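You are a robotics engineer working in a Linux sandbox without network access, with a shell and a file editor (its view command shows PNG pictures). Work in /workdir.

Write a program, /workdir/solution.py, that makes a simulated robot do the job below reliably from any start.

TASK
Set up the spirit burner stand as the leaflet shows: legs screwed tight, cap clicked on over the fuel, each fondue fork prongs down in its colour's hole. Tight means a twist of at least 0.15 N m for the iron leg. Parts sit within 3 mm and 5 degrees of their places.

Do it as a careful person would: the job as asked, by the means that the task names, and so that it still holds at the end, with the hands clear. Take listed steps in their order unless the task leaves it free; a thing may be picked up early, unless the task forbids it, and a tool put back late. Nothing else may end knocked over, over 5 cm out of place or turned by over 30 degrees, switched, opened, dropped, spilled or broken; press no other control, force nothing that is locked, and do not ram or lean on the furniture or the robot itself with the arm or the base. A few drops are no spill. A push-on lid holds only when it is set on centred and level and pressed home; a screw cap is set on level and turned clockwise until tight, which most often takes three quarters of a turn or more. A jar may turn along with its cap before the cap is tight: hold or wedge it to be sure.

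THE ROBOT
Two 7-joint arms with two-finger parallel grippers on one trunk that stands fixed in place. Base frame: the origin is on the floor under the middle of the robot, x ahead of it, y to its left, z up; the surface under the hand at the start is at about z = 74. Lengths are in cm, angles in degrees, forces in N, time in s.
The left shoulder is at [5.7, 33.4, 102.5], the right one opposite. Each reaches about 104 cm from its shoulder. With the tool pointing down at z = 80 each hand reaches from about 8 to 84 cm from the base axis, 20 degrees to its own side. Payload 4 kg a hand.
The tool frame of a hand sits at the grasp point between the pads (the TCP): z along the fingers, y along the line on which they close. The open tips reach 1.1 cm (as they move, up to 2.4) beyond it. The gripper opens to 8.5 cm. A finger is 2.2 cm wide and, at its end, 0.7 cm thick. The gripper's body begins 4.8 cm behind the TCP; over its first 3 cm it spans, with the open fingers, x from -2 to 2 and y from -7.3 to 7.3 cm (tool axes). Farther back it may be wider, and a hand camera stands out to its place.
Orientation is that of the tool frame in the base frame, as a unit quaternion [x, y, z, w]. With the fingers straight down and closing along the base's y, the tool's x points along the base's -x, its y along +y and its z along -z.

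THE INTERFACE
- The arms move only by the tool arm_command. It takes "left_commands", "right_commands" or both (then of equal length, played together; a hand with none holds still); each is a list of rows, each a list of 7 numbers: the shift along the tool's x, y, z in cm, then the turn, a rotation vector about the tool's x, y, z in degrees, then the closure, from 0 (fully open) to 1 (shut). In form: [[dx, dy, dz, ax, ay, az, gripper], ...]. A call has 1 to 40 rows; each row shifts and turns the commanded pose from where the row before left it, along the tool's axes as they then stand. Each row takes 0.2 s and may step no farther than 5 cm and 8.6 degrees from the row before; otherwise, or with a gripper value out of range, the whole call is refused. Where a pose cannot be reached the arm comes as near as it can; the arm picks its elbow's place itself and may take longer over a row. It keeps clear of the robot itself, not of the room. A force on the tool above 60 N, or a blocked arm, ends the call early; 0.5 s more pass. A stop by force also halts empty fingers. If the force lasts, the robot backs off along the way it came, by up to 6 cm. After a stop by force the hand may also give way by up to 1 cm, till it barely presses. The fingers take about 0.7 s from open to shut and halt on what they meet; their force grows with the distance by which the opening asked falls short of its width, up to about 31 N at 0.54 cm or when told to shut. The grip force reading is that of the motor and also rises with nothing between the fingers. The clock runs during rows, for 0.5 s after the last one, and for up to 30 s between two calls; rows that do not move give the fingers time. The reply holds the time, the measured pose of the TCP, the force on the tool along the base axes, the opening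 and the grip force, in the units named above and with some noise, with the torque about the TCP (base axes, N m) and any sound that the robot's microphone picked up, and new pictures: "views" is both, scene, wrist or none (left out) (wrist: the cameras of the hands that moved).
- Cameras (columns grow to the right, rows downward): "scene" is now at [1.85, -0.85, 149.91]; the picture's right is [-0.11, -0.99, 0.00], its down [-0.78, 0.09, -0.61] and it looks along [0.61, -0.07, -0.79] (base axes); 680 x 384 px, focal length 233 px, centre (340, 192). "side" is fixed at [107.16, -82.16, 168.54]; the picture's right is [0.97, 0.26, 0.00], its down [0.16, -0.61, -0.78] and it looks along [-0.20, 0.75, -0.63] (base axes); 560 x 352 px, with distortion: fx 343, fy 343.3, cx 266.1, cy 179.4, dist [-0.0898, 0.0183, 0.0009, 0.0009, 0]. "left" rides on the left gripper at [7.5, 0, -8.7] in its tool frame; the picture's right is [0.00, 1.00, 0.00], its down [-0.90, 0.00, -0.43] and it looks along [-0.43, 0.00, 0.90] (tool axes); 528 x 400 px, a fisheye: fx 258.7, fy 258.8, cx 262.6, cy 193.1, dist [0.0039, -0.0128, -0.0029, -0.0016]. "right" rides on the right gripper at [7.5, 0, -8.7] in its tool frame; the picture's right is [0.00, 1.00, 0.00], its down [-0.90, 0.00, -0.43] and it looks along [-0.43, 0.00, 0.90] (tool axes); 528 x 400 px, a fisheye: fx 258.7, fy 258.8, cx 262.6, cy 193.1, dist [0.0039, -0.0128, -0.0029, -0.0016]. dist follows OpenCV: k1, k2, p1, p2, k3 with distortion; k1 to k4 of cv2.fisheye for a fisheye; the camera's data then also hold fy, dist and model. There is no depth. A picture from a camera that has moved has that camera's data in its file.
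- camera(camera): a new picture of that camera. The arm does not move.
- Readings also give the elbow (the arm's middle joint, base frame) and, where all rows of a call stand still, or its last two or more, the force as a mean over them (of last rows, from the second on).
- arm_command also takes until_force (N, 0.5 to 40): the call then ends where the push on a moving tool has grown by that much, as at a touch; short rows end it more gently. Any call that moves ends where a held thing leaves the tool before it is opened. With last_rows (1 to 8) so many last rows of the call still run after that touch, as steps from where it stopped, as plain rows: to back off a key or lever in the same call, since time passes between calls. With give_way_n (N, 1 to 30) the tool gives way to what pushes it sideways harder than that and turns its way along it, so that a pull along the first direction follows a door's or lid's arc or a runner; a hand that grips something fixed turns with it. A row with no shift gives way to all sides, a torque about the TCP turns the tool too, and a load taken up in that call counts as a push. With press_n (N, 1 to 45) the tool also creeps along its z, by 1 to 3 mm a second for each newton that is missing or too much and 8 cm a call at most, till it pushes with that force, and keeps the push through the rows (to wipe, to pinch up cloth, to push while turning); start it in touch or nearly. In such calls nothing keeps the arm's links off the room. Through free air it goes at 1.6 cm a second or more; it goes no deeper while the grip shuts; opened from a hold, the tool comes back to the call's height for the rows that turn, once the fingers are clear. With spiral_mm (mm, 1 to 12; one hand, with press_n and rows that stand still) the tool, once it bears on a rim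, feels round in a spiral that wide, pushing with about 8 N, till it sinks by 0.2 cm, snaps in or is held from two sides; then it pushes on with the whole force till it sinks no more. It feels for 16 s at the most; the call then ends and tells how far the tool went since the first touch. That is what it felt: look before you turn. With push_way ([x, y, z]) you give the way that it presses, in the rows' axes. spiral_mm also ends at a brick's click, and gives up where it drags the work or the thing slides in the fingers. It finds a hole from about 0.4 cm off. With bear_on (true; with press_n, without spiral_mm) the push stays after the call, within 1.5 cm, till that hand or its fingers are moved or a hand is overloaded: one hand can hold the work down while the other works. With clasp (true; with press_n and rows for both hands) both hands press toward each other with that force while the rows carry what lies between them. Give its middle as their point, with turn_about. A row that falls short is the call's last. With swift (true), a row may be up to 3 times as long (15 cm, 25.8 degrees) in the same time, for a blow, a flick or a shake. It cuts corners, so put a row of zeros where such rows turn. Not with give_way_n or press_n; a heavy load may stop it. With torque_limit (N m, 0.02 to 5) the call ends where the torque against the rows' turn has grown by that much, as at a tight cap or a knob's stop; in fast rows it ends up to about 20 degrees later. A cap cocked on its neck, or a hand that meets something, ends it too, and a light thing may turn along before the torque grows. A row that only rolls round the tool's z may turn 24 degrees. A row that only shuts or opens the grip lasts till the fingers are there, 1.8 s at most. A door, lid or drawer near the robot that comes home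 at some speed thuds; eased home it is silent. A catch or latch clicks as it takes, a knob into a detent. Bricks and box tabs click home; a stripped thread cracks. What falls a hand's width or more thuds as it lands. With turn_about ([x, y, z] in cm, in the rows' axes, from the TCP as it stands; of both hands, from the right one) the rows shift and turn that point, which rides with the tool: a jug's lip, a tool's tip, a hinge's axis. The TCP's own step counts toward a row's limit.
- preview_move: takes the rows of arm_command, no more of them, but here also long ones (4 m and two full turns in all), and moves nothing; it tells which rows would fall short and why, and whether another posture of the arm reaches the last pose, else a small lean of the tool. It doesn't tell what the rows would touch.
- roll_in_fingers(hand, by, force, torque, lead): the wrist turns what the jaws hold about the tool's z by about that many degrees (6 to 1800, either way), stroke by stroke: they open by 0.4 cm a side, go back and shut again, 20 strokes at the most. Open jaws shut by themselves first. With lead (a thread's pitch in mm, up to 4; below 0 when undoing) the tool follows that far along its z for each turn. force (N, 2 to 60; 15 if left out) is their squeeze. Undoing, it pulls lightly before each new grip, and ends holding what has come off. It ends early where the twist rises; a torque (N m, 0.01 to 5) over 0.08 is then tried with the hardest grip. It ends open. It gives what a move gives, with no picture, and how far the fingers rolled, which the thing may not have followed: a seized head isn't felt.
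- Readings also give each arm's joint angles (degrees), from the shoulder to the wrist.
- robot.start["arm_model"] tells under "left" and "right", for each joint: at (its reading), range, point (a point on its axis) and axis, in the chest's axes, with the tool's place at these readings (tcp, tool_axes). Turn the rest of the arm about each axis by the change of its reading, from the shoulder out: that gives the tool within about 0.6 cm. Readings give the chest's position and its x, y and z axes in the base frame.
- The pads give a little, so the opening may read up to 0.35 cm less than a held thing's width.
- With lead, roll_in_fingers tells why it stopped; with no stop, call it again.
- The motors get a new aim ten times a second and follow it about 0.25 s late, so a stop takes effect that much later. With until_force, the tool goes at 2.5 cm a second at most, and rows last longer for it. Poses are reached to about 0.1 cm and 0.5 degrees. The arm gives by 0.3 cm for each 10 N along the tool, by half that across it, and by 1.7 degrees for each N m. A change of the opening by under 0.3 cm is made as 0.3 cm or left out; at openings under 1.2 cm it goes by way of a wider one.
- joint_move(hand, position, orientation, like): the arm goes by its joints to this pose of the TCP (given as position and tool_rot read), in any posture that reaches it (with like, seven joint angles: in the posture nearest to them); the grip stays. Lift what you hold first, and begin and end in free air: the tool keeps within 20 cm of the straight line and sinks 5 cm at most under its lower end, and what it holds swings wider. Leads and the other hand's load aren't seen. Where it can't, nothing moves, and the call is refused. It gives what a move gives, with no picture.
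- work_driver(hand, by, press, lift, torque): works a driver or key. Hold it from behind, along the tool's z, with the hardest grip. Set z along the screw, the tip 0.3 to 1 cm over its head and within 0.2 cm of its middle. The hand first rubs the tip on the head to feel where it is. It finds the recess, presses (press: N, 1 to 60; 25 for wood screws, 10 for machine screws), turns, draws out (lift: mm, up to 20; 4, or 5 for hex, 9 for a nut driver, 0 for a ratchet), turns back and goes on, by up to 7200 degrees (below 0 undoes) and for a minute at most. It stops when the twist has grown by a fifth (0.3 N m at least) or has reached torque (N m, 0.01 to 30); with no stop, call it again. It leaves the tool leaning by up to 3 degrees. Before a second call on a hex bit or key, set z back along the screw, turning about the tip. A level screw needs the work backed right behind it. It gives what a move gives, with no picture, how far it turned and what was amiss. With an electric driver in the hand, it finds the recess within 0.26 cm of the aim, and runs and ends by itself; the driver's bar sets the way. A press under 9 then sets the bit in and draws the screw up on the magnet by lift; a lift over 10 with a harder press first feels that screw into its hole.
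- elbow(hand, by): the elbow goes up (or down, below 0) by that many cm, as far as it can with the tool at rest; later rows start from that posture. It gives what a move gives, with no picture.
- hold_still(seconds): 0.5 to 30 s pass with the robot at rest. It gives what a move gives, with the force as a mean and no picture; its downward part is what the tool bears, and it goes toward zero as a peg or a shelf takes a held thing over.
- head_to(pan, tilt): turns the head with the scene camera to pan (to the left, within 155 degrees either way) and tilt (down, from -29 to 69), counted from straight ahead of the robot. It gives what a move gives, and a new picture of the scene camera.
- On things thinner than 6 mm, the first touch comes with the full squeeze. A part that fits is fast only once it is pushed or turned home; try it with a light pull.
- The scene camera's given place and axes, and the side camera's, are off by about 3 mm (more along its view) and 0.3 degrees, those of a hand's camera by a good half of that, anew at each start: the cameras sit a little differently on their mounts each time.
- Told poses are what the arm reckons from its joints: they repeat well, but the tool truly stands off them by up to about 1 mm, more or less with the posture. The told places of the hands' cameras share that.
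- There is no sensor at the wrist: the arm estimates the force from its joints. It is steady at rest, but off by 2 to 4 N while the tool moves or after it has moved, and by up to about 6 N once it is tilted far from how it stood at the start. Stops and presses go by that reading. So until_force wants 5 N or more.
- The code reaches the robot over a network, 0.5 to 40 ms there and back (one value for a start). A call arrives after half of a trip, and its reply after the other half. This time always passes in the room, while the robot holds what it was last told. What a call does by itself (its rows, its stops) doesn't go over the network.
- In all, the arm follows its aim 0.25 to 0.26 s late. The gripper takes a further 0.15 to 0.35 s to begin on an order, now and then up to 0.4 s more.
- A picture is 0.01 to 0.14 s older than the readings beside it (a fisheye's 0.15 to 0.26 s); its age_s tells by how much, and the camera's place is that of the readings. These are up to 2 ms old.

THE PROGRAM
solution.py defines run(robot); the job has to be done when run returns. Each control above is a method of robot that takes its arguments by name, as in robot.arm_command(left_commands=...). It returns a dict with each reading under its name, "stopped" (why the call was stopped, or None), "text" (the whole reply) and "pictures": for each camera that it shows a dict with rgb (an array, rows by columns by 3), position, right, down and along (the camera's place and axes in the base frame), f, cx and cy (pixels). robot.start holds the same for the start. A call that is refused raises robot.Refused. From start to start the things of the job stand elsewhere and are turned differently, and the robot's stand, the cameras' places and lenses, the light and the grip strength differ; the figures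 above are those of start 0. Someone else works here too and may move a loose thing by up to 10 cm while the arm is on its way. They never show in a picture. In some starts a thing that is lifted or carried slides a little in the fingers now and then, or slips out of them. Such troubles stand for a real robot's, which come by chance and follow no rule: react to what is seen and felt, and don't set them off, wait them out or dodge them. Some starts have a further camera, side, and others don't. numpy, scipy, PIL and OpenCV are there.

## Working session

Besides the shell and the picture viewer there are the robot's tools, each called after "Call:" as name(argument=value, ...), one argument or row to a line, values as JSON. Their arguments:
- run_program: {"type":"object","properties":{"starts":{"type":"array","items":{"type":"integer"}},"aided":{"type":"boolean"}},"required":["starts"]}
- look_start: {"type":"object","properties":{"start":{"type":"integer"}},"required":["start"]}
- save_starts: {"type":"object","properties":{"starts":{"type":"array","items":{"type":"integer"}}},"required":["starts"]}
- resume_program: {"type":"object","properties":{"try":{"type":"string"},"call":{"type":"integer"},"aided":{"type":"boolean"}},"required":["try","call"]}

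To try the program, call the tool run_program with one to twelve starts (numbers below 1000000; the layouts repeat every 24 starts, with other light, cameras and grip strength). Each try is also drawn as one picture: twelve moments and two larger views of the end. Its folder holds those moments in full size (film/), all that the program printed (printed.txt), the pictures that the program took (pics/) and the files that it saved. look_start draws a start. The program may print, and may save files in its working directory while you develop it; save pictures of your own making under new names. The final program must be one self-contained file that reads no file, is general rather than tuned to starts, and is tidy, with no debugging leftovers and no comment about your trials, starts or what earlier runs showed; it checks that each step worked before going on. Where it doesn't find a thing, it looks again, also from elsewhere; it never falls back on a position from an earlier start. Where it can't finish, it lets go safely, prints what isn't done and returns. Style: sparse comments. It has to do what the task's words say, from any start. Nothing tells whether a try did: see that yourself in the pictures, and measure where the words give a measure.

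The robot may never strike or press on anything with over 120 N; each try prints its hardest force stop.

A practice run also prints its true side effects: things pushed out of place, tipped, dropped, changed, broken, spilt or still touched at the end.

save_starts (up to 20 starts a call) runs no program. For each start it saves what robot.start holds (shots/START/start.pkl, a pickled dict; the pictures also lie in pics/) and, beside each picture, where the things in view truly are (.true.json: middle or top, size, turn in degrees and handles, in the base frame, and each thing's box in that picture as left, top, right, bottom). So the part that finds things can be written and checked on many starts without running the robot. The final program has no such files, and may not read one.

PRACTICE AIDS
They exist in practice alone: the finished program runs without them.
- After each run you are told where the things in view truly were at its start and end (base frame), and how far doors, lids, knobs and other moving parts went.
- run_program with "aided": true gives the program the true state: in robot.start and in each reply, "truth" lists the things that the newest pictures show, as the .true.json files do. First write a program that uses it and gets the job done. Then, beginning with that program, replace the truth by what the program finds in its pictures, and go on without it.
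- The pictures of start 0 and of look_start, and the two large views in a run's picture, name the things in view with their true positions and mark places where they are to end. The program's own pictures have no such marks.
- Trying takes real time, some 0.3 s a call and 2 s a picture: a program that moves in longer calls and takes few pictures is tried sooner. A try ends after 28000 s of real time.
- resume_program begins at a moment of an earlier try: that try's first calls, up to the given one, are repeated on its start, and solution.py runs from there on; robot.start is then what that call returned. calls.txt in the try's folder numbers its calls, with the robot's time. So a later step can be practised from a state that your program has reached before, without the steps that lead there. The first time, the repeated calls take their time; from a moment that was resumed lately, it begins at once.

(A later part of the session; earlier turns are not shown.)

```bash
cd /workdir && ls && wc -l src/*.py && cat mk.sh && cat src/e_parts.py
```

```text
base.py
cal0.py
dev_data.py
dev_log.py
dry.py
e1.py
e2.py
e3.py
e4.py
e5.py
e6.py
e7.py
e8.py
ed.py
exp1.py
exp_common.py
geo.py
gripS.pkl
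heads.py
leaf.pkl
lib.py
looks.pkl
lp.py
mk.sh
mkup.sh
mont.py
pics
reg.py
routes.pkl
runs
sb.py
sb2.py
shots
solution.py
src
start0
sv.py
t1.py
t10.py
t100.py
t101.py
t102.py
t103.py
t104.py
t105.py
t11.py
t12.py
t13.py
t14.py
t15.py
t16.py
t17.py
t18.py
t19.py
t2.py
t20.py
t21.py
t22.py
t23.py
t24.py
t25.py
t26.py
t27.py
t28.py
t29.py
t3.py
t30.py
t31.py
t32.py
t33.py
t34.py
t35.py
t36.py
t37.py
t38.py
t39.py
t4.py
t40.py
t41.py
t42.py
t43.py
t44.py
t45.py
t46.py
t47.py
t48.py
t49.py
t5.py
t50.py
t51.py
t52.py
t53.py
t54.py
t55.py
t56.py
t57.py
t57.sh
t58.py
t59.py
t6.py
t60.py
t61.py
t62.py
t63.py
t64.py
t65.py
t66.py
t67.py
t7.py
t70.py
t71.py
t72.py
t73.py
t74.py
t75.py
t76.py
t77.py
t78.py
t8.py
t80.py
t81.py
t82.py
t83.py
t84.py
t85.py
t86.py
t87.py
t88.py
t89.py
t9.py
t90.py
t91.py
t92.py
t93.py
t94.py
t95.py
t96.py
t97.py
t98.py
t99.py
tr.py
tune.py
v
vw.py
x_flip.py
x_leaf.py
x_regrip.py
x_upset.py
   111 src/a_base.py
    65 src/b_arm.py
   218 src/c_view.py
   128 src/c_wpaint.py
   109 src/d_solid.py
   594 src/e_parts.py
   226 src/f_plan.py
   158 src/g_arm.py
   281 src/h_sight.py
   247 src/i_choice.py
    94 src/j_finder.py
   137 src/k_handler.py
   303 src/l_job.py
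     4 src/z_run.py
  2675 total
#!/bin/bash
# mk.sh [steps] [run call done]: with run, the world is rebuilt as logged before that call
cd /workdir; cat src/[a-y]_*.py > solution.py; echo -e "\n\nSTEPS = ${1:-12}" >> solution.py
if [ -n "$2" ]; then python - $2 $3 $4 >> solution.py <<'PY'
from vw import *
r=[r for r in records(sys.argv[1]) if r['n']<=int(sys.argv[2])][-1]
m=json.loads(json.dumps(start(0)['arm_model'],default=lambda a:np.asarray(a).tolist()))
print('RESUME =',dict(world={k:(v[0].tolist(),v[1].tolist()) for k,v in r['world'].items()},done=int(sys.argv[3]),model=m))
PY
else echo "RESUME = None" >> solution.py; fi
cat dev_log.py >> solution.py; python -c "import ast;ast.parse(open('solution.py').read())"


BLUISH, REDDISH, ORANGE = vec(-1, 0, 1), vec(1, -1.25, 0), vec(1, -0.5, -1)
TINTS = {"red": vec(0.6, -1, 0), "yellow": vec(0.3, 0.4, -1), "green": vec(-1, 1, 0), "blue": vec(-1, 0, 1)}


def lying(p, yaw):
    return Pose(p, turn(UP, yaw) @ turn(Y, 90))


def pinch(point, yaw, tilt, width, floor):
    """The tool pose whose fingers close over the point and reach down to the floor height."""
    lean = np.sin(np.radians(tilt))
    tips = at_height(point, floor + 1.1 * abs(lean)) + 0.9 * lean * heading(yaw)
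    return Pose(tips, tool_axes(yaw, tilt)).back(finger_tip(width))


def lying_grasps(point, yaw, width, depth, fine):
    """Grasps across a part whose top points to yaw; the fine ones lean so that it can be stood up."""
    return [(pinch(point, yaw + 180 * side, tilt * (2 * side - 1), width, point[2] - depth), abs(tilt - 40 * fine) / 30)
            for tilt in ((45, 35, 25) if fine else range(-45, 46, 15)) for side in (0, 1)]


class Hold:
    """Grips, in a part's frame, on a place of this width; the fingers open to gape around it."""

    def __init__(self, pose, width, gape, grasps):
        self.width, self.gape = width, gape
        self.grips = [pose.inverse() @ tool for tool, _ in grasps]
        self.costs = np.array([cost for _, cost in grasps])


class Thing:
    """Something on the table. Its origin is the middle of its foot; symmetry is a turn that leaves it the same."""
    solids, looks, symmetry = (), (), 360
    pivot, slant, slack = vec(0, 0, 0), 8, vec(0.8, 0.8, 0, 0, 0, 6)

    def __init__(self, name):
        self.name, self.pose, self.home = name, None, None
        self.sure, self.upset = False, False
        self.hints, self.refuted, self.spoilt = [], [], []
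        self.skin = np.concatenate([solid.skin() for solid in self.solids])
        self.middle = (self.skin.min(0) + self.skin.max(0)) / 2
        self.radius = norm(self.skin - self.middle).max()

    @property
    def centre(self):
        return self.pose @ self.middle

    def look_for(self, pose):
        return min(self.looks, key=lambda look: abs(look.stance.z[2] - pose.z[2]))

    def alike(self, a, b):
        """Whether two roughly found poses agree."""
        look = self.look_for(a)
        pivot, level = look.stance.inverse() @ look.pivot, look.stance.R[0]
        turned = wrap(bearing(a.R @ level) - bearing(b.R @ level), look.period)
        return norm(a @ pivot - b @ pivot) < 3 and abs(turned) < 20 and abs(a.z[2] - b.z[2]) < 0.5

    def is_at(self, pose):
        return self.pose is not None and self.alike(pose, self.pose)

    def turned_right(self, pose, view):
        return pose

    def nearest(self, pose):
        """The same place, unrolled if it lies, else turned as near to the known pose as the symmetry allows."""
        if abs(pose.z[2]) < 0.7:
            return Pose(pose.p, turn(UP, bearing(pose.z)) @ turn(Y, between(pose.z, UP)))
        if self.pose.z[2] * np.sign(pose.z[2]) < 0.7:
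            return pose
        return pose @ flat([0, 0, 0], self.symmetry * round((pose.inverse() @ self.pose).yaw / self.symmetry))

    def holds(self, pose, fine):
        """A fine hold is one that serves to fit the part, any other only to move it."""
        pose = self.levelled(pose)
        return [Hold(pose, self.width, self.gape, self.grasps(pose, fine))]

    def levelled(self, pose):
        return pose.about(pose @ self.pivot, align(pose.z, pose.z * (UP if abs(pose.z[2]) > 0.7 else [1, 1, 0])))


class Board(Thing):
    """Its origin lies under the burner's seat, its x points to the fork block."""
    plate = Solid([-9.93, -9.45, 0], [17.45, 9.45, 2], bevel=0.15)
    block = Solid([12.5, -8.2, 2], [16.5, 8.2, 7])
    seat = drum(3.05, 2, 2.7)
    studs = 6.4 * heading(vec(90, 210, 330)) + 2 * UP
    solids = (plate, block, seat, *(drum(0.235, 2, 2.8, stud[:2]) for stud in studs))
    holes = {colour: vec(14.5, 4 * i - 6, 7.05) for i, colour in enumerate(TINTS)}
    width, gape, play, pivot = 6.1, 8.4, 2.0, vec(5, 0, 2)
    discs = [patch(colour, around(0.8, 7, 6, hole[:2])) for colour, hole in holes.items()]
    border = [patch("cork", lattice([-9.1, -5, 0, 5], [-8.6, 8.6], [2])),
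              patch("wood", np.r_[lattice([-9, -4, 1, 6], [-11.8, 11.8], [1]), lattice([-12.3], [-8, 0, 8], [1])])]
    looks = [Look([patch("cork", np.r_[around(4.5, 2), around(8.3, 2, 20)])], discs[2:] + border, turn=5, step=1.0),
             Look(discs[:1], discs[1:] + 3 * border[:1] + border[1:], pivot=holes["red"], turn=6)]

    def outline(self, eye):
        low = [self.plate.outline(eye, DARK, 1.0), self.seat.outline(eye, (DARK, BLUISH)),
               wall(circle(2.58, 2.7, (DARK, BLUISH), count=48, inward=True), 0.7, eye),
               *(stud.outline(eye, (BRIGHT, BLUISH)) for stud in self.solids[3:])]
        discs = [circle(1.35, 7.05, TINTS[colour], hole[:2], 24) for colour, hole in self.holes.items()]
        holes = [circle(0.47, 7.05, DARK, hole[:2], 12) for hole in self.holes.values()]
        return np.concatenate([unhidden(np.concatenate(low), eye, [self.block]), *discs, *holes])

    def grasps(self, pose, fine):
        """On the seat, which is so low that leaning fingers must bite with their lower corners."""
        found = []
        for yaw, tilt in itertools.product(range(0, 360, 15), (0, 12, -12, 24, -24, 36, -36)):
            point = pose.p + (0.7 * np.sign(tilt) - tilt / 90) * heading(yaw)
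            found.append((pinch(point, yaw, tilt, self.width, pose.p[2] + 2.1), abs(tilt) / 30))
        return found


class Leaflet(Thing):
    """Its origin is the middle of the sheet's lower edge, its x points to the reader."""
    lean = turn(Y, -30)
    sheet, foot = Solid([-0.2, -21, 0], [0.15, 21, 30.5], R=lean), Solid([-19.3, -21, 0], [0, 21, 0.3])
    solids = (sheet, foot, Solid([-19.3, -21, 0], [-7, 21, 12]))
    pivot, slack = vec(-5, 0, 0), vec(2, 2, 0.5, 0.5, 0.5, 6)
    across, high, deep = np.linspace(-18, 18, 7), np.linspace(3, 27, 6), np.linspace(-17, -4, 5)
    front = [rim(lattice([0], across, [0]), lean @ UP), rim(lattice([0], across, [30.5]) @ lean.T, lean @ -UP),
             rim(lattice([0], [21], high) @ lean.T, -Y), rim(lattice([0], [-21], high) @ lean.T, Y),
             patch("grey", lattice([0], across, [2, 5, 10]) @ lean.T)]
    left, right = lattice(deep, [21], [0]), lattice(deep, [-21], [0])
    rear = [rim(lattice([-19.3], across, [0]), X), rim(left, -Y), rim(right, Y), rim(left, -Y, 14), rim(right, Y, 14),
            patch("card", [-19, 0, 0], -X),
            *(patch("ground", lattice(np.linspace(-18, 6, 7), [side], [0])) for side in (-24, 24))]
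    looks = [Look([], front, turn=8, step=2.0), Look([], rear, turn=8, step=2.0)]

    def outline(self, eye):
        return np.r_[self.sheet.outline(eye, (BRIGHT, BLUISH), 1.5),
                     unhidden(self.foot.outline(eye, (DARK, BLUISH), 1), eye, [self.sheet])]


class Rest(Thing):
    solids = (Solid([-8.5, -8.5, 0], [8.5, 8.5, 1.55]),)
    looks = [Look([patch("pine", np.r_[around(3, 0.6, 8), around(6, 0.6)])],
                  [patch("pine", lattice([-7, -3.5, 0, 3.5, 7], [-8, -4.2, 0, 4.2, 8], [0.6])),
                   patch("wood", np.r_[lattice([-10, 10], [-8, -4.2, 0, 4.2, 8], [0.3]),
                                       lattice([-8, -4, 0, 4, 8], [-10, 10], [0.3])])], period=90, step=1.0)]


class Part(Thing):
    """A thing to be fitted. Steady and sliding say how far it may shift and turn between the fingers."""
    symmetry, play, tolerance = 0.1, 1.6, 0.4
    steady, sliding = vec(0.015, 0.05, 0.1, 0.2, 0.15, 0.2), vec(0.15, 0.1, 0.8, 0.5, 8, 0.5)

    def laid(self, spot):
        """The poses in which it may be put down at a spot on the table."""
        return self.stood(spot)

    def stood(self, spot):
        return [flat(spot, yaw) for yaw in range(0, 360, 30)]

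    def dropped(self):
        self.sure = False

    def trued(self, pose, view, pads):
        return pose

    def places(self, goal):
        return [goal @ flat([0, 0, 0], yaw) for yaw in range(0, 360, max(15, self.symmetry))]


class Round(Part):
    """A drum. If it falls over, it is righted by quarter turns."""
    grip_floor, slant = 0.3, 30

    @property
    def height(self):
        return 2 * self.middle[2]

    @property
    def looks(self):
        """Upright and, once it has been dropped, as a blob on its side or on its head."""
        looks = [self.upright]
        for stance in (lying([0, 0, TABLE + self.width / 2], 0), Pose([0, 0, TABLE + self.height], DOWN)) * self.upset:
            inside, outside = (stance.inverse() @ (stance @ self.middle + around(radius, 0)) for radius in (0.9, 4.4))
            looks.append(Look([patch(self.paint, inside), patch("ground", outside)], stance=stance, pivot=self.middle))
        return looks

    def outline(self, eye):
        """The drum, with what shows on the face that is toward the eye."""
        body, z = self.solids[0], np.clip(eye[2], 0, self.height)
        rim = circle(body.half[0], z, self.tones, count=54)
        face = [rim[facing(rim, eye) > 0], *self.marks(eye)] if abs(eye[2] - z) > 0.15 * norm(eye) else []
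        return np.concatenate([body.outline(eye, self.tones), *face])

    def fills(self, pose, painted):
        """Whether it is upright or its paint shows within its outline."""
        pixels = painted.view.project(pose @ (0.3 * self.middle + 0.7 * self.skin))
        seen = painted.view.sees(pixels)
        return pose.z[2] > 0.7 or painted.shown(self.paint, pixels) @ seen > 0.4 * seen.sum()

    def propped(self, point):
        """Slanting poses in which it touches the table under a point."""
        turns = [turn(UP, yaw) @ turn(Y, tilt)
                 for tilt in (20, 35, 50, 65, 115, 130, 145, 160) for yaw in range(0, 360, 20)]
        return [Pose(at_height(point - R @ self.middle, TABLE - (self.skin @ R[2]).min()), R) for R in turns]

    def dropped(self):
        self.sure, self.upset, self.pose = False, True, flat(at_height(self.centre, TABLE))
        self.hints = [self.pose]

    def laid(self, spot):
        if self.pose.z[2] > 0.7:
            return self.stood(spot)
        rolls = range(0, 360, 30) if self.pose.z[2] < -0.7 else [0]
        return [lying(spot + self.width / 2 * UP, yaw) @ flat([0, 0, 0], roll)
                for yaw in range(0, 360, 30) for roll in rolls]

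    def holds(self, pose, fine):
        """On its side it can also be moved by its faces."""
        if fine or abs(pose.z[2]) > 0.7:
            return super().holds(pose, fine)
        pose = self.levelled(pose)
        middle, yaw = pose @ self.middle, bearing(pose.z)
        grasps = [(pinch(middle, yaw + side, tilt, self.height, middle[2] - 1.2), 1 + abs(tilt) / 30)
                  for tilt in range(-45, 46, 15) for side in (90, -90)]
        return [*super().holds(pose, fine), Hold(pose, self.height, self.height + 2.2, grasps)]

    def grasps(self, pose, fine):
        if pose.z[2] < -0.7:
            return [(pinch(pose.p, pose.yaw + yaw, tilt, self.width, pose.p[2] - self.height + 0.3), 0)
                    for yaw in range(0, 360, 30) for tilt in (45, -45)]
        if pose.z[2] < 0.7:
            return lying_grasps(pose @ (1.7 * UP), bearing(pose.z), self.width, 1.4, fine)
        tilts = (0, 12, -12) if fine else (0, 12, -12, 24, -24, 36, -36, 45, -45)
        floor = pose.p[2] + (self.grip_floor if fine else 0.3)
        return [(pinch(pose.p, yaw, tilt, self.width, floor), abs(tilt) / (8 if fine else 30))
                for yaw in range(0, 360, 15) for tilt in tilts]


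class Cup(Round):
    solids, paint, tones = (drum(2.5, 0, 2.35),), "copper", (REDDISH, BRIGHT, DARK)
    width, gape, grip_floor, pivot = 4.9, 7.2, 0.95, 2 * UP
    upright = Look([patch("copper", np.r_[around(2, 2.4), around(1, 2.4, 6)]), patch("ground", around(4.3, 1.2, 16))])

    def marks(self, eye):
        return [circle(2.16, 2.35, self.tones, count=48)] if eye[2] > 0 else []

    def fills(self, pose, painted):
        """The empty seat has much the same outline."""
        copper = painted.agreement(self.upright.keys[:1], pose.p[None], pose.R[None])[0]
        return copper > 0.22 if pose.z[2] > 0.7 else super().fills(pose, painted)


class Tin(Round):
    solids, paint, tones = (drum(2.05, 0, 2.8),), "steel", (BLUISH, BRIGHT, DARK)
    width, gape, grip_floor, pivot = 4.1, 6.4, 1.5, 2.8 * UP
    upright = Look([patch("gel", np.r_[around(1.4, 2.8), around(0.6, 2.8, 4)]), patch("ground", around(4, 2, 16))])
    gel = circle(1.85, 2.8, BLUISH, count=84)

    def marks(self, eye):
        return [self.gel] if eye[2] > 0 else []

    def outline(self, eye):
        """Its wall mirrors the table, so the gel alone serves where it shows well."""
        return self.gel if eye[2] - self.height > 0.6 * norm(eye[:2]) else super().outline(eye)


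class Cap(Round):
    solids, paint, tones = (drum(2.85, 0, 2.2),), "steel", (BLUISH, BRIGHT, DARK)
< truncated lines 440-493 >
...ong the handle."""
    solids = (drum(6.42, 0, 6.2), Solid([6, -1.2, 3.7], [13.4, 1.2, 6.8]))
    width, gape, symmetry, pivot = 0.55, 3.4, 360, 6 * UP
    steady, sliding = vec(0.05, 0.1, 0.1, 2, 0.5, 1), vec(0.3, 0.15, 0.6, 6, 8, 4)
    looks = [Look([patch("orange", around(6.17, 6.2, 24)), patch("cream", np.r_[around(5, 6.2), around(2.5, 6.2, 6)]),
                   patch("orange", around(6.3, 4, 24), around(1, -0.25, 24))],
                  [patch("orange", lattice([9, 10, 11, 12, 12.8], [-0.6, 0.6], [5.4]))], turn=8, step=0.8)]
    sweep = np.array([around(radius, 3.86 + radius / 8, 360) for radius in (7.5, 8.5, 9.5, 10.5)])

    def outline(self, eye):
        root, end = vec(7.5, 0, 4.83), vec(12.8, 0, 5.5)
        aside = unit(np.cross(end - root, eye - root))
        handle = np.concatenate([segment(root + 0.98 * out, end + 1.19 * out, out, ORANGE, 0.3)
                                 for out in (aside, -aside)])
        rim = circle(6.4, 6.18, ORANGE, count=90)
        return np.r_[circle(5.92, 6.18, vec(-0.6, 0.5, 0.5), count=90), unhidden(handle, eye, self.solids[:1]),
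                     rim[(facing(rim, eye) < -0.05) & (rim[:, 0] < 6)]]

    def handle_in(self, pose, painted):
        """The turn, from the pose's, at which the handle's paint shows, or None; a small turn is favoured."""
        pixels = painted.view.project(pose @ self.sweep)
        orange = painted.shown("orange", pixels) * painted.view.sees(pixels)
        orange = ndimage.grey_closing(orange, (1, 11), mode="wrap").mean(0)
        inside = ndimage.uniform_filter1d(orange, 11, mode="wrap")
        plain = inside - np.maximum(np.roll(inside, 16), np.roll(inside, -16))
        plain[np.arange(-8, 9)] += 0.17
        near = np.argmax(plain) + np.arange(-10, 11)
        return wrap(np.average(near, weights=orange[near % 360])) if plain.max() > 0.42 else None

    def has_handle(self, pose, painted, on_trust):
        """Whether the handle shows in its place; on trust it may be out of sight."""
        yaw, view = self.handle_in(pose, painted), painted.view
        if yaw is None:
            return on_trust and not view.sees(view.project(pose @ self.sweep[:, [-4, 4]])).all()
        return abs(yaw) < 8

    def grasps(self, pose, fine):
        """On the rim, best with the handle in the camera's sight."""
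        found = []
        for way, side, tilt in itertools.product(range(60, 301, 15), (1, -1), (0, 12, -12, 24, -24)):
            tool = pinch(pose @ (6.15 * heading(way)), pose.yaw + way + 90 * side, tilt, self.width, pose.p[2] + 3.8)
            found.append((tool, abs(tilt) / (10 if fine else 30) + (0 if 50 < side * wrap(way) < 125 else 1.5)))
        return found


class Leg(Part):
    solids = (drum(1.24, 0, 1.2), drum(0.56, 1.2, 5), drum(1.25, 5, 6.85), drum(0.7, 6.85, 8.5), drum(0.3, 8.5, 9.4))
    shape = Lathe((1.24, 0), (1.24, 0.95), (0.555, 1.57), (0.555, 4.98), (1.05, 4.98), (1.24, 5.2), (1.24, 6.6),
                  (1.0, 6.85), (0.555, 6.85), (0.7, 8.48), (0.31, 8.48), (0.31, 9.18), (0.1, 9.4))
    width, gape, collar, pivot, slant = 2.48, 4.8, 5.95, 4.7 * UP, 30
    looks = [Look([patch("brass", around(0.6, collar, 4))],
                  [patch("iron", lattice([0], [-0.7, 0, 0.7], [0.6])), patch("iron", lattice([0], [0], [2, 3, 4.1, 8])),
                   patch("ground", np.r_[lattice([0], [-2, 2], [2.6, 3.8, 9]), lattice([0], [0], [-1.8, 10.8])])],
                  lying([0, 0, TABLE + 1.25], 0), (0, 0, collar)),
             Look([patch("brass", around(1, 6.4, 8)), patch("iron", around(0.8, 0.8, 6)),
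                   patch("iron", lattice([0], [0], [2, 3, 4, 8, 8.7])), patch("ground", around(3.2, 0, 12))])]
    glint = Look([patch("brass", np.r_[around(1, 0), around(0.5, 0, 6)])], stance=flat([0, 0, TABLE + 4]), step=0.4)

    def outline(self, eye):
        edges, behind = self.shape.outline(eye, DARK)
        brass, on_brass = (np.abs(z - 5.92) < 0.95 for z in (edges[:, 2], behind))
        edges[brass, 9:] = np.tile([0.2, 0, -1], 3)
        return edges[(behind < 0) | on_brass & ~brass]

    def spun(self, pose):
        return pose.about(pose @ (self.collar * UP), turn(UP, 180))

    def laid(self, spot):
        return [lying(spot + 1.25 * UP - 5 * heading(yaw), yaw) @ flat([0, 0, 0], roll)
                for yaw in range(0, 360, 30) for roll in (0, 24, -24)]

    def holds(self, pose, fine):
        """A lying leg can also be taken by its stem, with the hand leaning across it."""
        if fine or pose.z[2] > 0.7:
            return super().holds(pose, fine)
        pose = self.levelled(pose)
        stem, grasps = pose @ (3.3 * UP), []
        for roll, tilt, side in itertools.product((0, 14, -14, 21, -21, 27, -27, 31, -31), (0, 18, -18), (0, 180)):
            R = turn(pose.z, roll) @ tool_axes(bearing(pose.z) + side, tilt)
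            beyond = (1.1 - np.abs(R[2, :2]) @ [1.1, 1.8]) / -R[2, 2]
            if beyond > -0.05:
                grasps.append((Pose(stem, R).back(finger_tip(1.1) - beyond), 1 + (roll / 15) ** 2 + abs(tilt) / 9))
        return [*super().holds(pose, fine), Hold(pose, 1.1, 2.1, grasps)]

    def grasps(self, pose, fine):
        collar = pose @ (self.collar * UP)
        if pose.z[2] > 0.7:
            return [(Pose(collar, tool_axes(yaw, tilt)).back(1.4), abs(tilt) / 30)
                    for yaw in range(0, 360, 15) for tilt in ((0,) if fine else (0, 15, -15, 30, -30, 45, -45))]
        return lying_grasps(collar, bearing(pose.z), self.width, 1.1, fine)


class Fork(Part):
    """Its origin is between the points of the prongs, its z runs to the handle."""
    handle = Solid([-0.55, -0.55, 13], [0.55, 0.55, 22], bevel=0.1)
    solids = (handle, Solid([-0.2, -0.4, 0], [0.2, 0.4, 13]))
    width, gape, play, tolerance = 1.1, 3.0, 1.1, 2.5
    pivot, sliding = 17.5 * UP, vec(0.06, 0.1, 0.8, 0.5, 0.5, 0.5)

    def __init__(self, colour):
        super().__init__(colour + " fork")
        self.colour, self.has_fallen = colour, False
        beside = np.r_[lattice([0], [-1.5, 1.5], [14, 17.5, 21]), lattice([0], [0], [23.2])]
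        self.looks = [Look([patch(colour, [0, 0, 17.5])],
                           [patch(colour, lattice([0], [0], np.linspace(13.4, 21.6, 9))), patch("ground", beside)],
                           lying([0, 0, TABLE + 0.55], 0), self.pivot, 180, 6, 0.5)]

    def outline(self, eye):
        shaft = unhidden(wire(2.8 * UP, 12.6 * UP, 0.42, eye), eye, [self.handle])
        handle = self.handle.outline(eye, TINTS[self.colour], 0.25)
        ends = handle[np.abs(handle[:, 5]) < 0.5]
        return np.r_[handle, ends, ends, shaft]

    def spun(self, pose, degrees=180):
        return pose.about(pose @ self.pivot, turn(pose.R[:, 0], degrees))

    def shaft(self, pose, view):
        """How plainly a shaft shows at about its place."""
        def along(trial):
            line = wire(3 * UP, 12 * UP, 0.42, trial.inverse() @ view.pose.p)
            *_, fall, seen = edge_profiles(view, line, trial, 2)
            return np.median(fall[seen], 0).max() if seen.sum() > 9 else 0

        return max(along(self.spun(pose, off)) for off in range(-6, 7))

    def turned_right(self, pose, view):
        """The lying pose or its reverse: as the fork is known to point or, if it is not, as its steel shows."""
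        def plain(trial):
            # A seam in the table passes for a shaft, but not for prongs.
            return np.tanh(10 * self.shaft(trial, view)) + max(self.prongs(trial, view)[1], 0.25)

        known = self.sure and not self.stands
        return max((pose, self.spun(pose)), key=lambda trial: trial.z @ self.pose.z if known else plain(trial))

    def in_view(self, pose, view):
        return view.sees(view.project(pose @ [[0, 0, -0.3], [0, 0, 2.3]])).all()

    def is_reversed(self, pose, view):
        return self.in_view(pose, view) and self.prongs(pose, view)[1] + 3 * self.shaft(pose, view) < 0.5

    def prongs(self, pose, view):
        """The point, in the fork's frame, between the points of the prongs as they show, and how plainly they do."""
        ys, zs = np.arange(-30, 31) * 0.025, np.arange(-120, 220) * 0.05
        pixels = view.project(pose @ lattice([0], ys, zs)).reshape(len(ys), len(zs), 2)
        strip = ndimage.gaussian_filter(view.sample(view.rgb, pixels), (1, 1.5, 0))

        def contrast(odd, colour):
            return np.tanh(10 * np.maximum(odd, 0) / (colour.mean(2) + 25)) * view.sees(pixels)[24:37]

        def line(at):
            left, middle, right = (strip[24 + at + k:37 + at + k] for k in (-9, 0, 9))
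            return contrast(np.minimum(norm(middle - left), norm(middle - right)) - norm(left - right) / 3, middle)

        def mean(shown, first, last):
            return np.mean([np.roll(shown, -k, 1) for k in range(first, last)], 0)

        pair, gap = (np.sqrt(line(-12) * line(12)) + line(-12) + line(12)) / 3, strip[24:37]
        ends = mean(pair, -2, 10) - mean(pair, -14, -2) + mean(pair, 34, 46) - mean(pair, 49, 61)
        crotch = contrast(norm(mean(gap, 43, 46) - mean(gap, 47, 50)) / 4, gap)
        score = mean(pair, -2, 46) + 0.3 * ends + 0.2 * crotch
        likely = score - 0.8 * np.tanh((zs / 1.5) ** 2)
        near = np.exp(30 * (likely - likely.max()))
        i, j = ndimage.center_of_mass(near * (near > 0.1))
        return vec(0, ys[24] + 0.025 * i, zs[0] + 0.05 * j), score[round(i), round(j)]

    def trued(self, pose, view, pads):
        """The pose swung about the pads so that the prongs lie where they show."""
        seen, plain = self.prongs(pose, view)
        if plain < 0.6 or not self.in_view(pose, view):
            return pose
        eye, arm = view.pose.p, pose.p - pads.p
        ray = unit(pose @ seen - eye)
        nearest = eye + ray * (ray @ (pads.p - eye)) - pads.p
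        return pose.about(pads.p, align(arm, nearest + ray * np.sqrt(max(arm @ arm - nearest @ nearest, 0))))

    @property
    def stands(self):
        return self.pose.z[2] > 0.7

    @property
    def lean(self):
        return between(self.pose.z, UP)

    @property
    def slant(self):
        return 35 if self.stands else 8

    def dropped(self):
        self.sure, self.has_fallen = False, True

    def laid(self, spot):
        return [lying(spot + 0.55 * UP - 13 * heading(yaw), yaw) for yaw in range(0, 360, 30)]

    def stood(self, spot):
        return []

    def upright_hold(self, pose):
        """Best from above at the handle's end, which jolts the rack least; it may be caught across its corners."""
        ways = (20.2, 0, 0), (15.8, 45, 1.5), (20.2, 22, 2.5), (20.2, -22, 2.5), (20.2, 45, 3.5), (20.2, -45, 3.5)
        grasps = [(Pose(pose @ (along * UP), tool_axes(pose.yaw + side, tilt)).back(1.7), cost + (side % 180 > 0))
                  for along, tilt, cost in ways for side in range(0, 360, 90)]
        return Hold(pose, 1.25, self.gape, grasps)

    def holds(self, pose, fine):
        """Where it has fallen close beside something, barely open fingers may find room at its handle or shaft."""
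        if pose.z[2] > 0.7:
            return [self.upright_hold(self.levelled(pose))]
        holds, pose = super().holds(pose, fine), self.levelled(pose)
        yaw, narrow = bearing(pose.z), ((self.width, 1.8, (14.2, 19)), (0.36, 1.25, (11.3, 8.5)))
        for width, gape, places in narrow * (self.has_fallen and not fine):
            grasps = []
            for along, aside, tilt, side in itertools.product(places, (0, 0.2, -0.2), (0, 20, -20), (0, 180)):
                point = pose @ (along * UP) + aside * heading(yaw + 90)
                grasps.append((pinch(point, yaw + side, tilt, width, point[2] - 0.42), 3 + 4 * abs(aside)))
            holds.append(Hold(pose, width, gape, grasps))
        return holds

    def grasps(self, pose, fine):
        """A fine one leans toward the prongs, so that they stay in the camera's sight."""
        point, yaw = pose @ (15.8 * UP), bearing(pose.z)
        if fine:
            floor = max(point[2] - 1.1, TABLE + 0.1)
            return [(pinch(point, yaw, -tilt, self.width, floor), abs(tilt - 45) / 15) for tilt in (50, 45, 40)]
        return [(pinch(point, yaw + side, tilt, self.width, point[2] - 0.42), abs(tilt) / 30)
                for tilt in range(-45, 46, 15) for side in (0, 180)]


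class World:
    def __init__(self):
        self.board, self.leaflet, self.rest = Board("board"), Leaflet("leaflet"), Rest("fork rest")
        self.cup, self.tin, self.cap = Cup("burner cup"), Tin("fuel tin"), Cap("burner cap")
        self.legs = [Leg(f"leg {number}") for number in (1, 2, 3)]
        self.ring, self.pot = Ring("pot ring"), Pot("caquelon")
        self.forks = [Fork(colour) for colour in Board.holes]
        self.parts = [self.cup, self.tin, self.cap, *self.legs, self.ring, self.pot, *self.forks]
        self.things = [self.board, self.leaflet, self.rest, *self.parts]
        self.low, self.high = vec(14, -90), vec(112, 90)
        self.cluttered = []

    def known(self, skip=()):
        return [thing for thing in self.things if thing.pose is not None and thing not in skip]

    def put(self, thing, pose):
        """Sets a thing's pose; the fitted parts go along with the board."""
        thing.pose = pose
        if thing.home is not None:
            thing.home = self.board.pose.inverse() @ pose
        for part in self.parts:
            if thing is self.board and part.home is not None:
                part.pose = pose @ part.home

    def on_table(self, points, margin):
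        """Whether each set of points lies that far within the table's edges."""
        return ((points[..., :2] > self.low + margin) & (points[..., :2] < self.high - margin)).all((-1, -2))

    def room(self, points, radii, skip=(), most=4.0):
        """The gap between each set of spheres and the things, up to most."""
        shape = points.shape[:-1]
        points, radii = points.reshape(-1, 3), np.broadcast_to(radii, shape).ravel()
        gap = np.full(len(points), most)
        low = np.flatnonzero(points[:, 2] - radii < TABLE + 28 + most)
        points, radii = points[low], radii[low]
        if self.leaflet.pose is None and self.leaflet not in skip:
            # Until it is found, the leaflet may stand anywhere.
            gap[low] = np.minimum(most, points[:, 2] - radii - TABLE - self.leaflet.skin[:, 2].max())
        for thing in self.known(skip):
            near = np.flatnonzero(((points - thing.centre) ** 2).sum(1) < (thing.radius + radii + most) ** 2)
            for solid in set(thing.solids) - set(skip) if len(near) else ():
                gap[low[near]] = np.minimum(gap[low[near]], solid.distance(thing.pose, points[near]) - radii[near])
        return gap.reshape(shape).min(-1)

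    def in_sight(self, points, eye, skip=()):
        seen = np.ones(len(points), bool)
        for thing in self.known([self.rest, *skip]):
            for solid in thing.solids:
                seen &= ~solid.crossing(thing.pose, points, eye)[0]
        return seen
```

```bash
cd /workdir && cat t104.py && cat t105.py && cat src/i_choice.py
```

```text
from vw import *
import collections
class FakeRobot:
    class Refused(Exception): pass
    def __init__(s,st): s.start=st
def job_of(d,r):
    job=Job(FakeRobot(start(int(d.split('start')[1])%24)));w=job.world
    for a in job.arms: job.link.readings[a.hand+'_joint angles']=a.planner.parked
    for t in w.things:
        if t.name in r['world']: t.pose=Pose(*r['world'][t.name]);t.sure=True
    w.low,w.high=vec(24,-62),vec(104,66)
    return job
def feasible(job,f):
    return [k for k,h in enumerate(f.holds(f.pose,False)) if any(np.isfinite(job.chooser.picks(a,f,[f.pose],h)[0]).any() for a in job.arms)]
def scenes(n,seed=0):
    rng=np.random.default_rng(seed);runs=sorted(glob.glob('runs/056_start*'))
    for d in runs:
        r=records(d[5:])[-1];job=job_of(d,r);w=job.world;keep=[f.pose for f in w.forks];made=0
        while made<n:
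            k=rng.integers(4);f=w.forks[k];f.has_fallen=True
            for i,g in enumerate(w.forks): g.pose=keep[i] if i<k else None
            c=w.board.pose@vec(rng.uniform(0,32),rng.uniform(-22,22),0);yaw=rng.uniform(0,360)
            for h in (0.55,2.55):
                p=lying(c+h*UP-11*heading(yaw),yaw);f.pose=p
                loc=w.board.pose.inverse()@(p@(16*UP))
                if w.room((p@f.skin)[None],0.,[f])[0]>-0.02 and (h<1 or Board.plate.distance(HERE,(loc-UP)[None])[0]<0.01): break
            else: continue
            made+=1;yield d,job,f,k,h
if __name__=='__main__':
    stat=collections.Counter();t0=time.process_time();bad=[]
    for d,job,f,k,h in scenes(25):
        ok=feasible(job,f);stat[(h,ok[0] if ok else None)]+=1
        if not ok: B=job.world.board.pose.inverse();bad.append((k,h,*(B@(f.pose@f.pivot))[:2].round(0),round(bearing(B.R@f.pose.z))))
    print(sorted(stat.items(),key=str),time.process_time()-t0)
    print(' '.join(str(tuple(map(float,b))).replace('.0','').replace(' ','') for b in bad))
from t104 import *
def holds_of(f,pose,width,gape,places,tilts,roll=(0,)):
    yaw=bearing(pose.z);grasps=[]
    for along,aside,tilt,side,r in itertools.product(places,(0,.2,-.2),tilts,(0,180),roll):
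        point=pose@(along*UP)+aside*heading(yaw+90);t=pinch(point,yaw+side,tilt,width,point[2]-.42)
        if r: t=t.about(t.back(-finger_tip(width)).p,turn(heading(yaw),r))+(gape/2+.7)*np.sin(np.radians(abs(r)))*UP
        grasps.append((t,3))
    return Hold(pose,width,gape,grasps)
def ok(job,f,h): return any(np.isfinite(job.chooser.picks(a,f,[f.pose],h)[0]).any() for a in job.arms)
def report(job,f):
    p=f.pose;w=job.world
    res=[ok(job,f,holds_of(f,p,*a)) for a in ((.36,1.25,(3.8,6),(0,20,-20)),(1.1,1.8,(21,),(0,20,-20)),(.36,1.25,(3.8,6,8.5,11.3),(40,-40)),(1.1,1.8,(14.2,19,21),(40,-40)),(1.1,1.8,(14.2,19,21),(0,25,-25),(20,-20)))]
    return ''.join('x' if r else '.' for r in res)
stat=collections.Counter()
for d,job,f,k,h in scenes(25):
    if feasible(job,f): continue
    w=job.world;s=report(job,f);stat[s]+=1
    if 'x' not in s[:4]:
        P=(f.pose@f.skin)[None];near=sorted((w.room(P,0.,[t for t in w.things if t is not o])[0],o.name) for o in w.known([f]))
        lf=w.leaflet.pose;w.leaflet.pose=None;wo=bool(feasible(job,f));w.leaflet.pose=lf
        print(s,h,(f.pose@f.pivot)[:2].round(),round(bearing(f.pose.z)),'free without leaflet' if wo else '')
print(stat)
R=records('060_start194');job=job_of('060_start194',R[-1]);f=job.world.forks[3];f.has_fallen=True;print('194',report(job,f))


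HOVER, LIFT = 8.0, 4.0
HANDY = vec(54, 0, TABLE)


def distinct(poses):
    """The different poses, and which of them each given one is."""
    keys = np.round([np.r_[pose.p * 5, pose.R.ravel() * 20] + 0.317 for pose in poses])
    _, first, which = np.unique(keys, axis=0, return_index=True, return_inverse=True)
    return [poses[i] for i in first], which.ravel()


def aimed_at(point, distance, yaw, tilt):
    """The tool pose whose camera sees the point from that far."""
    R = tool_axes(yaw, tilt)
    return Pose(point - R @ (MOUNT @ (distance * unit([0, -0.1, 1]))), R)


class Transfer:
    """An arm, its hold and grip on the part, the goal, the postures above both ends and a way between them."""
    drop, way = 0.0, ()

    def __init__(self, cost, arm, hold, grip, goal, above_part, above_goal):
        self.cost, self.arm, self.hold, self.grip, self.goal = cost, arm, hold, grip, goal
        self.above_part, self.above_goal = above_part, above_goal

    @property
    def height(self):
        return max(self.arm.planner.pose(q).p[2] for q in self.way) - TABLE

    def distance(self, other):
        return joint_distance(self.above_part, other.above_part) + joint_distance(self.above_goal, other.above_goal)


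class Goal:
    """Poses for a part, the height from which it is lowered there, and whether the hand twirls it."""

    def __init__(self, poses, rise=LIFT, twirl=False, costs=0.0):
        self.poses, self.rise, self.twirl, self.costs = poses, rise, twirl, np.reshape(costs, (-1, 1))


class Chooser:
    """Chooses arms, grips, viewpoints and free spots."""

    def __init__(self, world, arms):
        self.world, self.arms = world, arms

    def rate(self, arm, poses, grips, run, hands, skip, near):
        tools, which = distinct([pose @ grip for pose in poses for grip in grips])
        others = arm.other.spheres(arm.other.planner.parked)
        cost, joints = arm.planner.postures([run(tool) for tool in tools], hands, others, near, skip)
        return cost[which].reshape(len(poses), -1), joints[which].reshape(len(poses), -1, 7)

    def skipped(self, part):
        if part is self.world.board:
            return [Board.plate, Board.seat]
        return [part, self.world.rest] if isinstance(part, Fork) else [part]

    def grip_costs(self, part, hold):
        """Grips like those that have failed cost more."""
        return hold.costs + [sum(norm(grip.twist_to(bad)) < 25 for bad in part.spoilt) ** 2 / 2 for grip in hold.grips]

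    def picks(self, arm, part, poses, hold):
        """The cost of taking the part from each pose by each grip, and the posture above it."""
        jaws = hand_spheres(hold.gape)
        cost, joints = self.rate(arm, poses, hold.grips,
                                 lambda tool: [tool.back(HOVER), tool.back(3), tool, tool + LIFT * UP],
                                 [(jaws, 0.8), *[(jaws, 0.2)] * 3], self.skipped(part), arm.joints)
        return cost + self.grip_costs(part, hold), joints

    def puts(self, arm, part, goal, hold, grips, near):
        """The cost of setting the part down in each pose by each grip, and the posture above it."""
        jaws = low = hand_spheres(min(hold.width + part.play, hold.gape))
        if goal.twirl:
            low = np.concatenate([np.c_[jaws[:, :3] @ turn(UP, a), jaws[:, 3]] for a in range(0, 360, 30)])
        cost, joints = self.rate(arm, goal.poses, grips,
                                 lambda tool: [tool + goal.rise * UP, tool, tool.back(HOVER - 2)],
                                 [(jaws, 0.6), (low, 0.15), (jaws, 0.3)], [part], near)
        return cost + goal.costs, joints

    def transfer(self, part, goal, fine):
        """The best way to take the part to the goal, or None."""
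        plans = []
        for arm, hold in itertools.product(self.arms, part.holds(part.pose, fine)):
            (first,), (starts,) = self.picks(arm, part, [part.pose], hold)
            first = first + 0.7 * (not arm.other.is_parked)
            good = [i for i in np.argsort(first)[:max(24, 1500 // len(goal.poses))] if np.isfinite(first[i])]
            if not good:
                continue
            second, ends = self.puts(arm, part, goal, hold, [hold.grips[i] for i in good], starts[good[0]])
            flips = starts[good, 5] * ends[..., 5] < 0
            total = first[good] + second + joint_distance(starts[good], ends) / 120 + 2 * flips
            plans += [Transfer(total[i, j], arm, hold, hold.grips[good[j]], goal.poses[i], starts[good[j]], ends[i, j])
                      for i, j in np.argwhere(np.isfinite(total))]
        for _ in range(4):
            if not plans:
                break
            plan = min(plans, key=lambda plan: plan.cost)
            arm = plan.arm
            lifted = arm.planner.like(part.pose @ plan.grip + LIFT * UP, plan.above_part)
            load, others = Load(part, plan.grip.inverse(), plan.hold), arm.other.spheres(arm.other.planner.parked)
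            plan.way = Roadmap(arm.planner, lifted, plan.above_goal, plan.hold.width, load, others).route(arm.rng)
            if plan.way:
                return plan
            plans = [other for other in plans if other.arm is not arm or other.distance(plan) > 50]
        return None

    def regrip(self, part):
        """The best way to take hold of a part where it is, or None."""
        plans = []
        for arm, hold in itertools.product(self.arms, part.holds(part.pose, True)):
            (costs,), (joints,) = self.picks(arm, part, [part.pose], hold)
            plans += [Transfer(cost + 0.7 * (not arm.other.is_parked), arm, hold, grip, part.pose, above, above)
                      for cost, grip, above in zip(costs, hold.grips, joints) if np.isfinite(cost)]
        return min(plans, key=lambda plan: plan.cost, default=None)

    def onward(self, part, poses, goal):
        """The cost of going on from each pose to the goal; with no goal, that of a fine hold alone."""
        level = [lying(pose.p, bearing(pose.z)) if pose.z[2] < 0.7 else pose for pose in poses]
        (hold,), totals = part.holds(level[0], True), []
        for arm in self.arms:
            ends = self.puts(arm, part, goal, hold, hold.grips, arm.planner.parked)[0].min(0) if goal else 0
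            totals.append((self.picks(arm, part, level, hold)[0] + ends).min(1))
        return np.min(totals, 0)

    def spots(self, part, stances, keep_out=None):
        """Sets of free poses on the table, the handiest first."""
        world = self.world
        spots = lattice(np.arange(34, 78, 3.0), np.arange(-45, 46, 3.0), [TABLE])
        spots = spots[world.room(spots[:, None] + UP, 0.0, [part]) >= 4]
        rank = norm((spots - HANDY) * [1.5, 1, 1]) + 0.5 * norm(spots - part.centre)
        rank += sum(30 * (norm(spots - place) < 10) for place in world.cluttered)
        while len(spots) and np.isfinite(rank.min()):
            spot = spots[np.argmin(rank)]
            rank[np.argmin(rank)] = np.inf
            poses = stances(spot)
            points = np.array([pose @ part.skin for pose in poses])
            free = world.room(points, 0.0, [part]) > 2.5
            free &= world.on_table(points, 4)
            if world.rest.pose is not None:
                # Its place is known only roughly.
                free &= Rest.solids[0].distance(world.rest.pose, points).min(-1) > 5
            if keep_out is not None:
                free &= keep_out(points) > 2.5
            if free.any():
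                rank[norm(spots - spot) < 5] = np.inf
                yield [pose for pose, good in zip(poses, free) if good]

    def staging(self, part, stances, fine, goal=None, keep_out=None):
        """The best way to take the part to a free spot from which the goal is in reach, or None."""
        if not any(np.isfinite(self.picks(arm, part, [part.pose], hold)[0]).any()
                   for arm in self.arms for hold in part.holds(part.pose, fine)):
            return None
        found = []
        for poses in itertools.islice(self.spots(part, stances, keep_out), 30):
            costs = self.onward(part, poses, goal)
            good = np.flatnonzero(np.isfinite(costs))
            plan = self.transfer(part, Goal([poses[i] for i in good], costs=costs[good]), fine) if len(good) else None
            found += [plan] if plan else []
            if len(found) == 3:
                break
        return min(found, key=lambda plan: plan.cost + plan.height / 8, default=None)

    def way_down(self, arm):
        """A way to lay the held part on a free spot, as low as the fingers allow, or None."""
        part, hold, grip = arm.load.part, arm.load.hold, arm.load.in_tool.inverse()
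        spots = list(itertools.islice(self.spots(part, lambda spot: part.laid(spot) + part.stood(spot)), 15))
        for drop, poses in itertools.product((0, 0.6, 1.2), spots):
            costs, ends = self.puts(arm, part, Goal([pose + drop * UP for pose in poses]), hold, [grip], arm.joints)
            if np.isfinite(costs.min()):
                plan = Transfer(costs.min(), arm, hold, grip, poses[np.argmin(costs)], None, ends[np.argmin(costs), 0])
                plan.drop = drop
                return plan
        return None

    def stretch(self, board_pose):
        """How far an arm must stretch to turn a leg on the farthest stud."""
        wrists = board_pose @ Board.studs + 45 * UP
        return np.min([norm(wrists - arm.planner.chain.points[1]) for arm in self.arms], 0).max()

    def board_sweep(self, shift):
        """A measure of how near sets of points are to the board's way."""
        poses = [self.world.board.pose + part * shift for part in np.linspace(0, 1, 9)]
        return lambda points: np.min([Board.plate.distance(pose, points * [1, 1, 0] + (TABLE + 1) * UP).min(-1)
                                      for pose in poses], 0)

    def board_shift(self):
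        """The handiest shift that brings all studs within reach, and the parts in its way."""
        world, options = self.world, []
        loose = [thing for thing in world.known([world.board]) if thing.home is None]
        for length, way in itertools.product(range(2, 25), range(100, 261, 10)):
            shift = length * heading(way)
            edge = (world.board.pose + shift) @ world.board.skin
            if self.stretch(world.board.pose + shift) < 71 and (edge[:, :2] > world.low + 1).all():
                gap = self.board_sweep(shift)
                hit = [thing for thing in loose if gap(thing.pose @ thing.skin) < 1.2]
                if all(isinstance(thing, Part) for thing in hit):
                    options.append((length + 8 * len(hit), shift, hit))
        if not options:
            raise Failed("there is no room to bring the board nearer")
        return min(options, key=lambda option: option[0])[1:]

    def drag(self, shift):
        """The best way to take the board by its seat and slide it."""
        board, options = self.world.board, []
        (hold,) = board.holds(board.pose, False)
        jaws = hand_spheres(hold.gape)
        for arm in self.arms:
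            (costs,), (joints,) = self.rate(
                arm, [board.pose], hold.grips,
                lambda tool: [tool.back(HOVER), tool, tool + shift, tool.back(HOVER) + shift],
                [(jaws, 0.5)] * 4, self.skipped(board), arm.joints)
            costs = costs + self.grip_costs(board, hold)
            best = np.argmin(costs)
            options.append(Transfer(costs[best], arm, hold, hold.grips[best], board.pose + shift, joints[best], None))
        plan = min(options, key=lambda option: option.cost)
        if not np.isfinite(plan.cost):
            raise Failed("no hand reaches the board")
        return plan

    def viewpoint(self, thing, used):
        """An arm and a posture for a close look at the thing, away from the eyes used before."""
        point = thing.pose @ thing.pivot
        tools = [aimed_at(point, 19 + 0.6 * thing.radius, yaw, tilt)
                 for yaw in range(0, 360, 30) for tilt in (-25, -5, 15, 35)]
        eyes = np.array([tool @ MOUNT.p for tool in tools])
        skin = thing.pose @ thing.skin[::max(1, len(thing.skin) // 30)] + 0.3 * UP
        costs = np.array([abs(between(eye - point, UP) - thing.slant) / 20
                          + 5 * (1 - self.world.in_sight(skin, eye, [thing]).mean())
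                          + sum(4 * np.exp(-norm(eye - other) / 8) for other in used) for eye in eyes])
        if thing is self.world.pot:
            # The fingers would hide its handle.
            costs += [2 * (between(tool.R[:, 0], thing.pose.R[:, 0]) > 100) for tool in tools]
        if isinstance(thing, Fork) and not thing.stands:
            # Across the picture it shows whichever way it points.
            costs += [2 * abs(tool.R[:, 0] @ thing.pose.z) for tool in tools]
        return self.best_posture(tools, costs)

    def best_posture(self, tools, costs):
        options, hands = [], [(hand_spheres(8.5), 2.5)]
        for arm in self.arms:
            (cost,), (joints,) = self.rate(arm, [HERE], tools, lambda tool: [tool], hands, (), arm.joints)
            cost = cost + costs + 0.7 * (not arm.other.is_parked)
            options.append((cost.min(), arm, joints[np.argmin(cost)]))
        cost, arm, joints = min(options, key=lambda option: option[0])
        return (arm, joints) if np.isfinite(cost) else (None, None)
```

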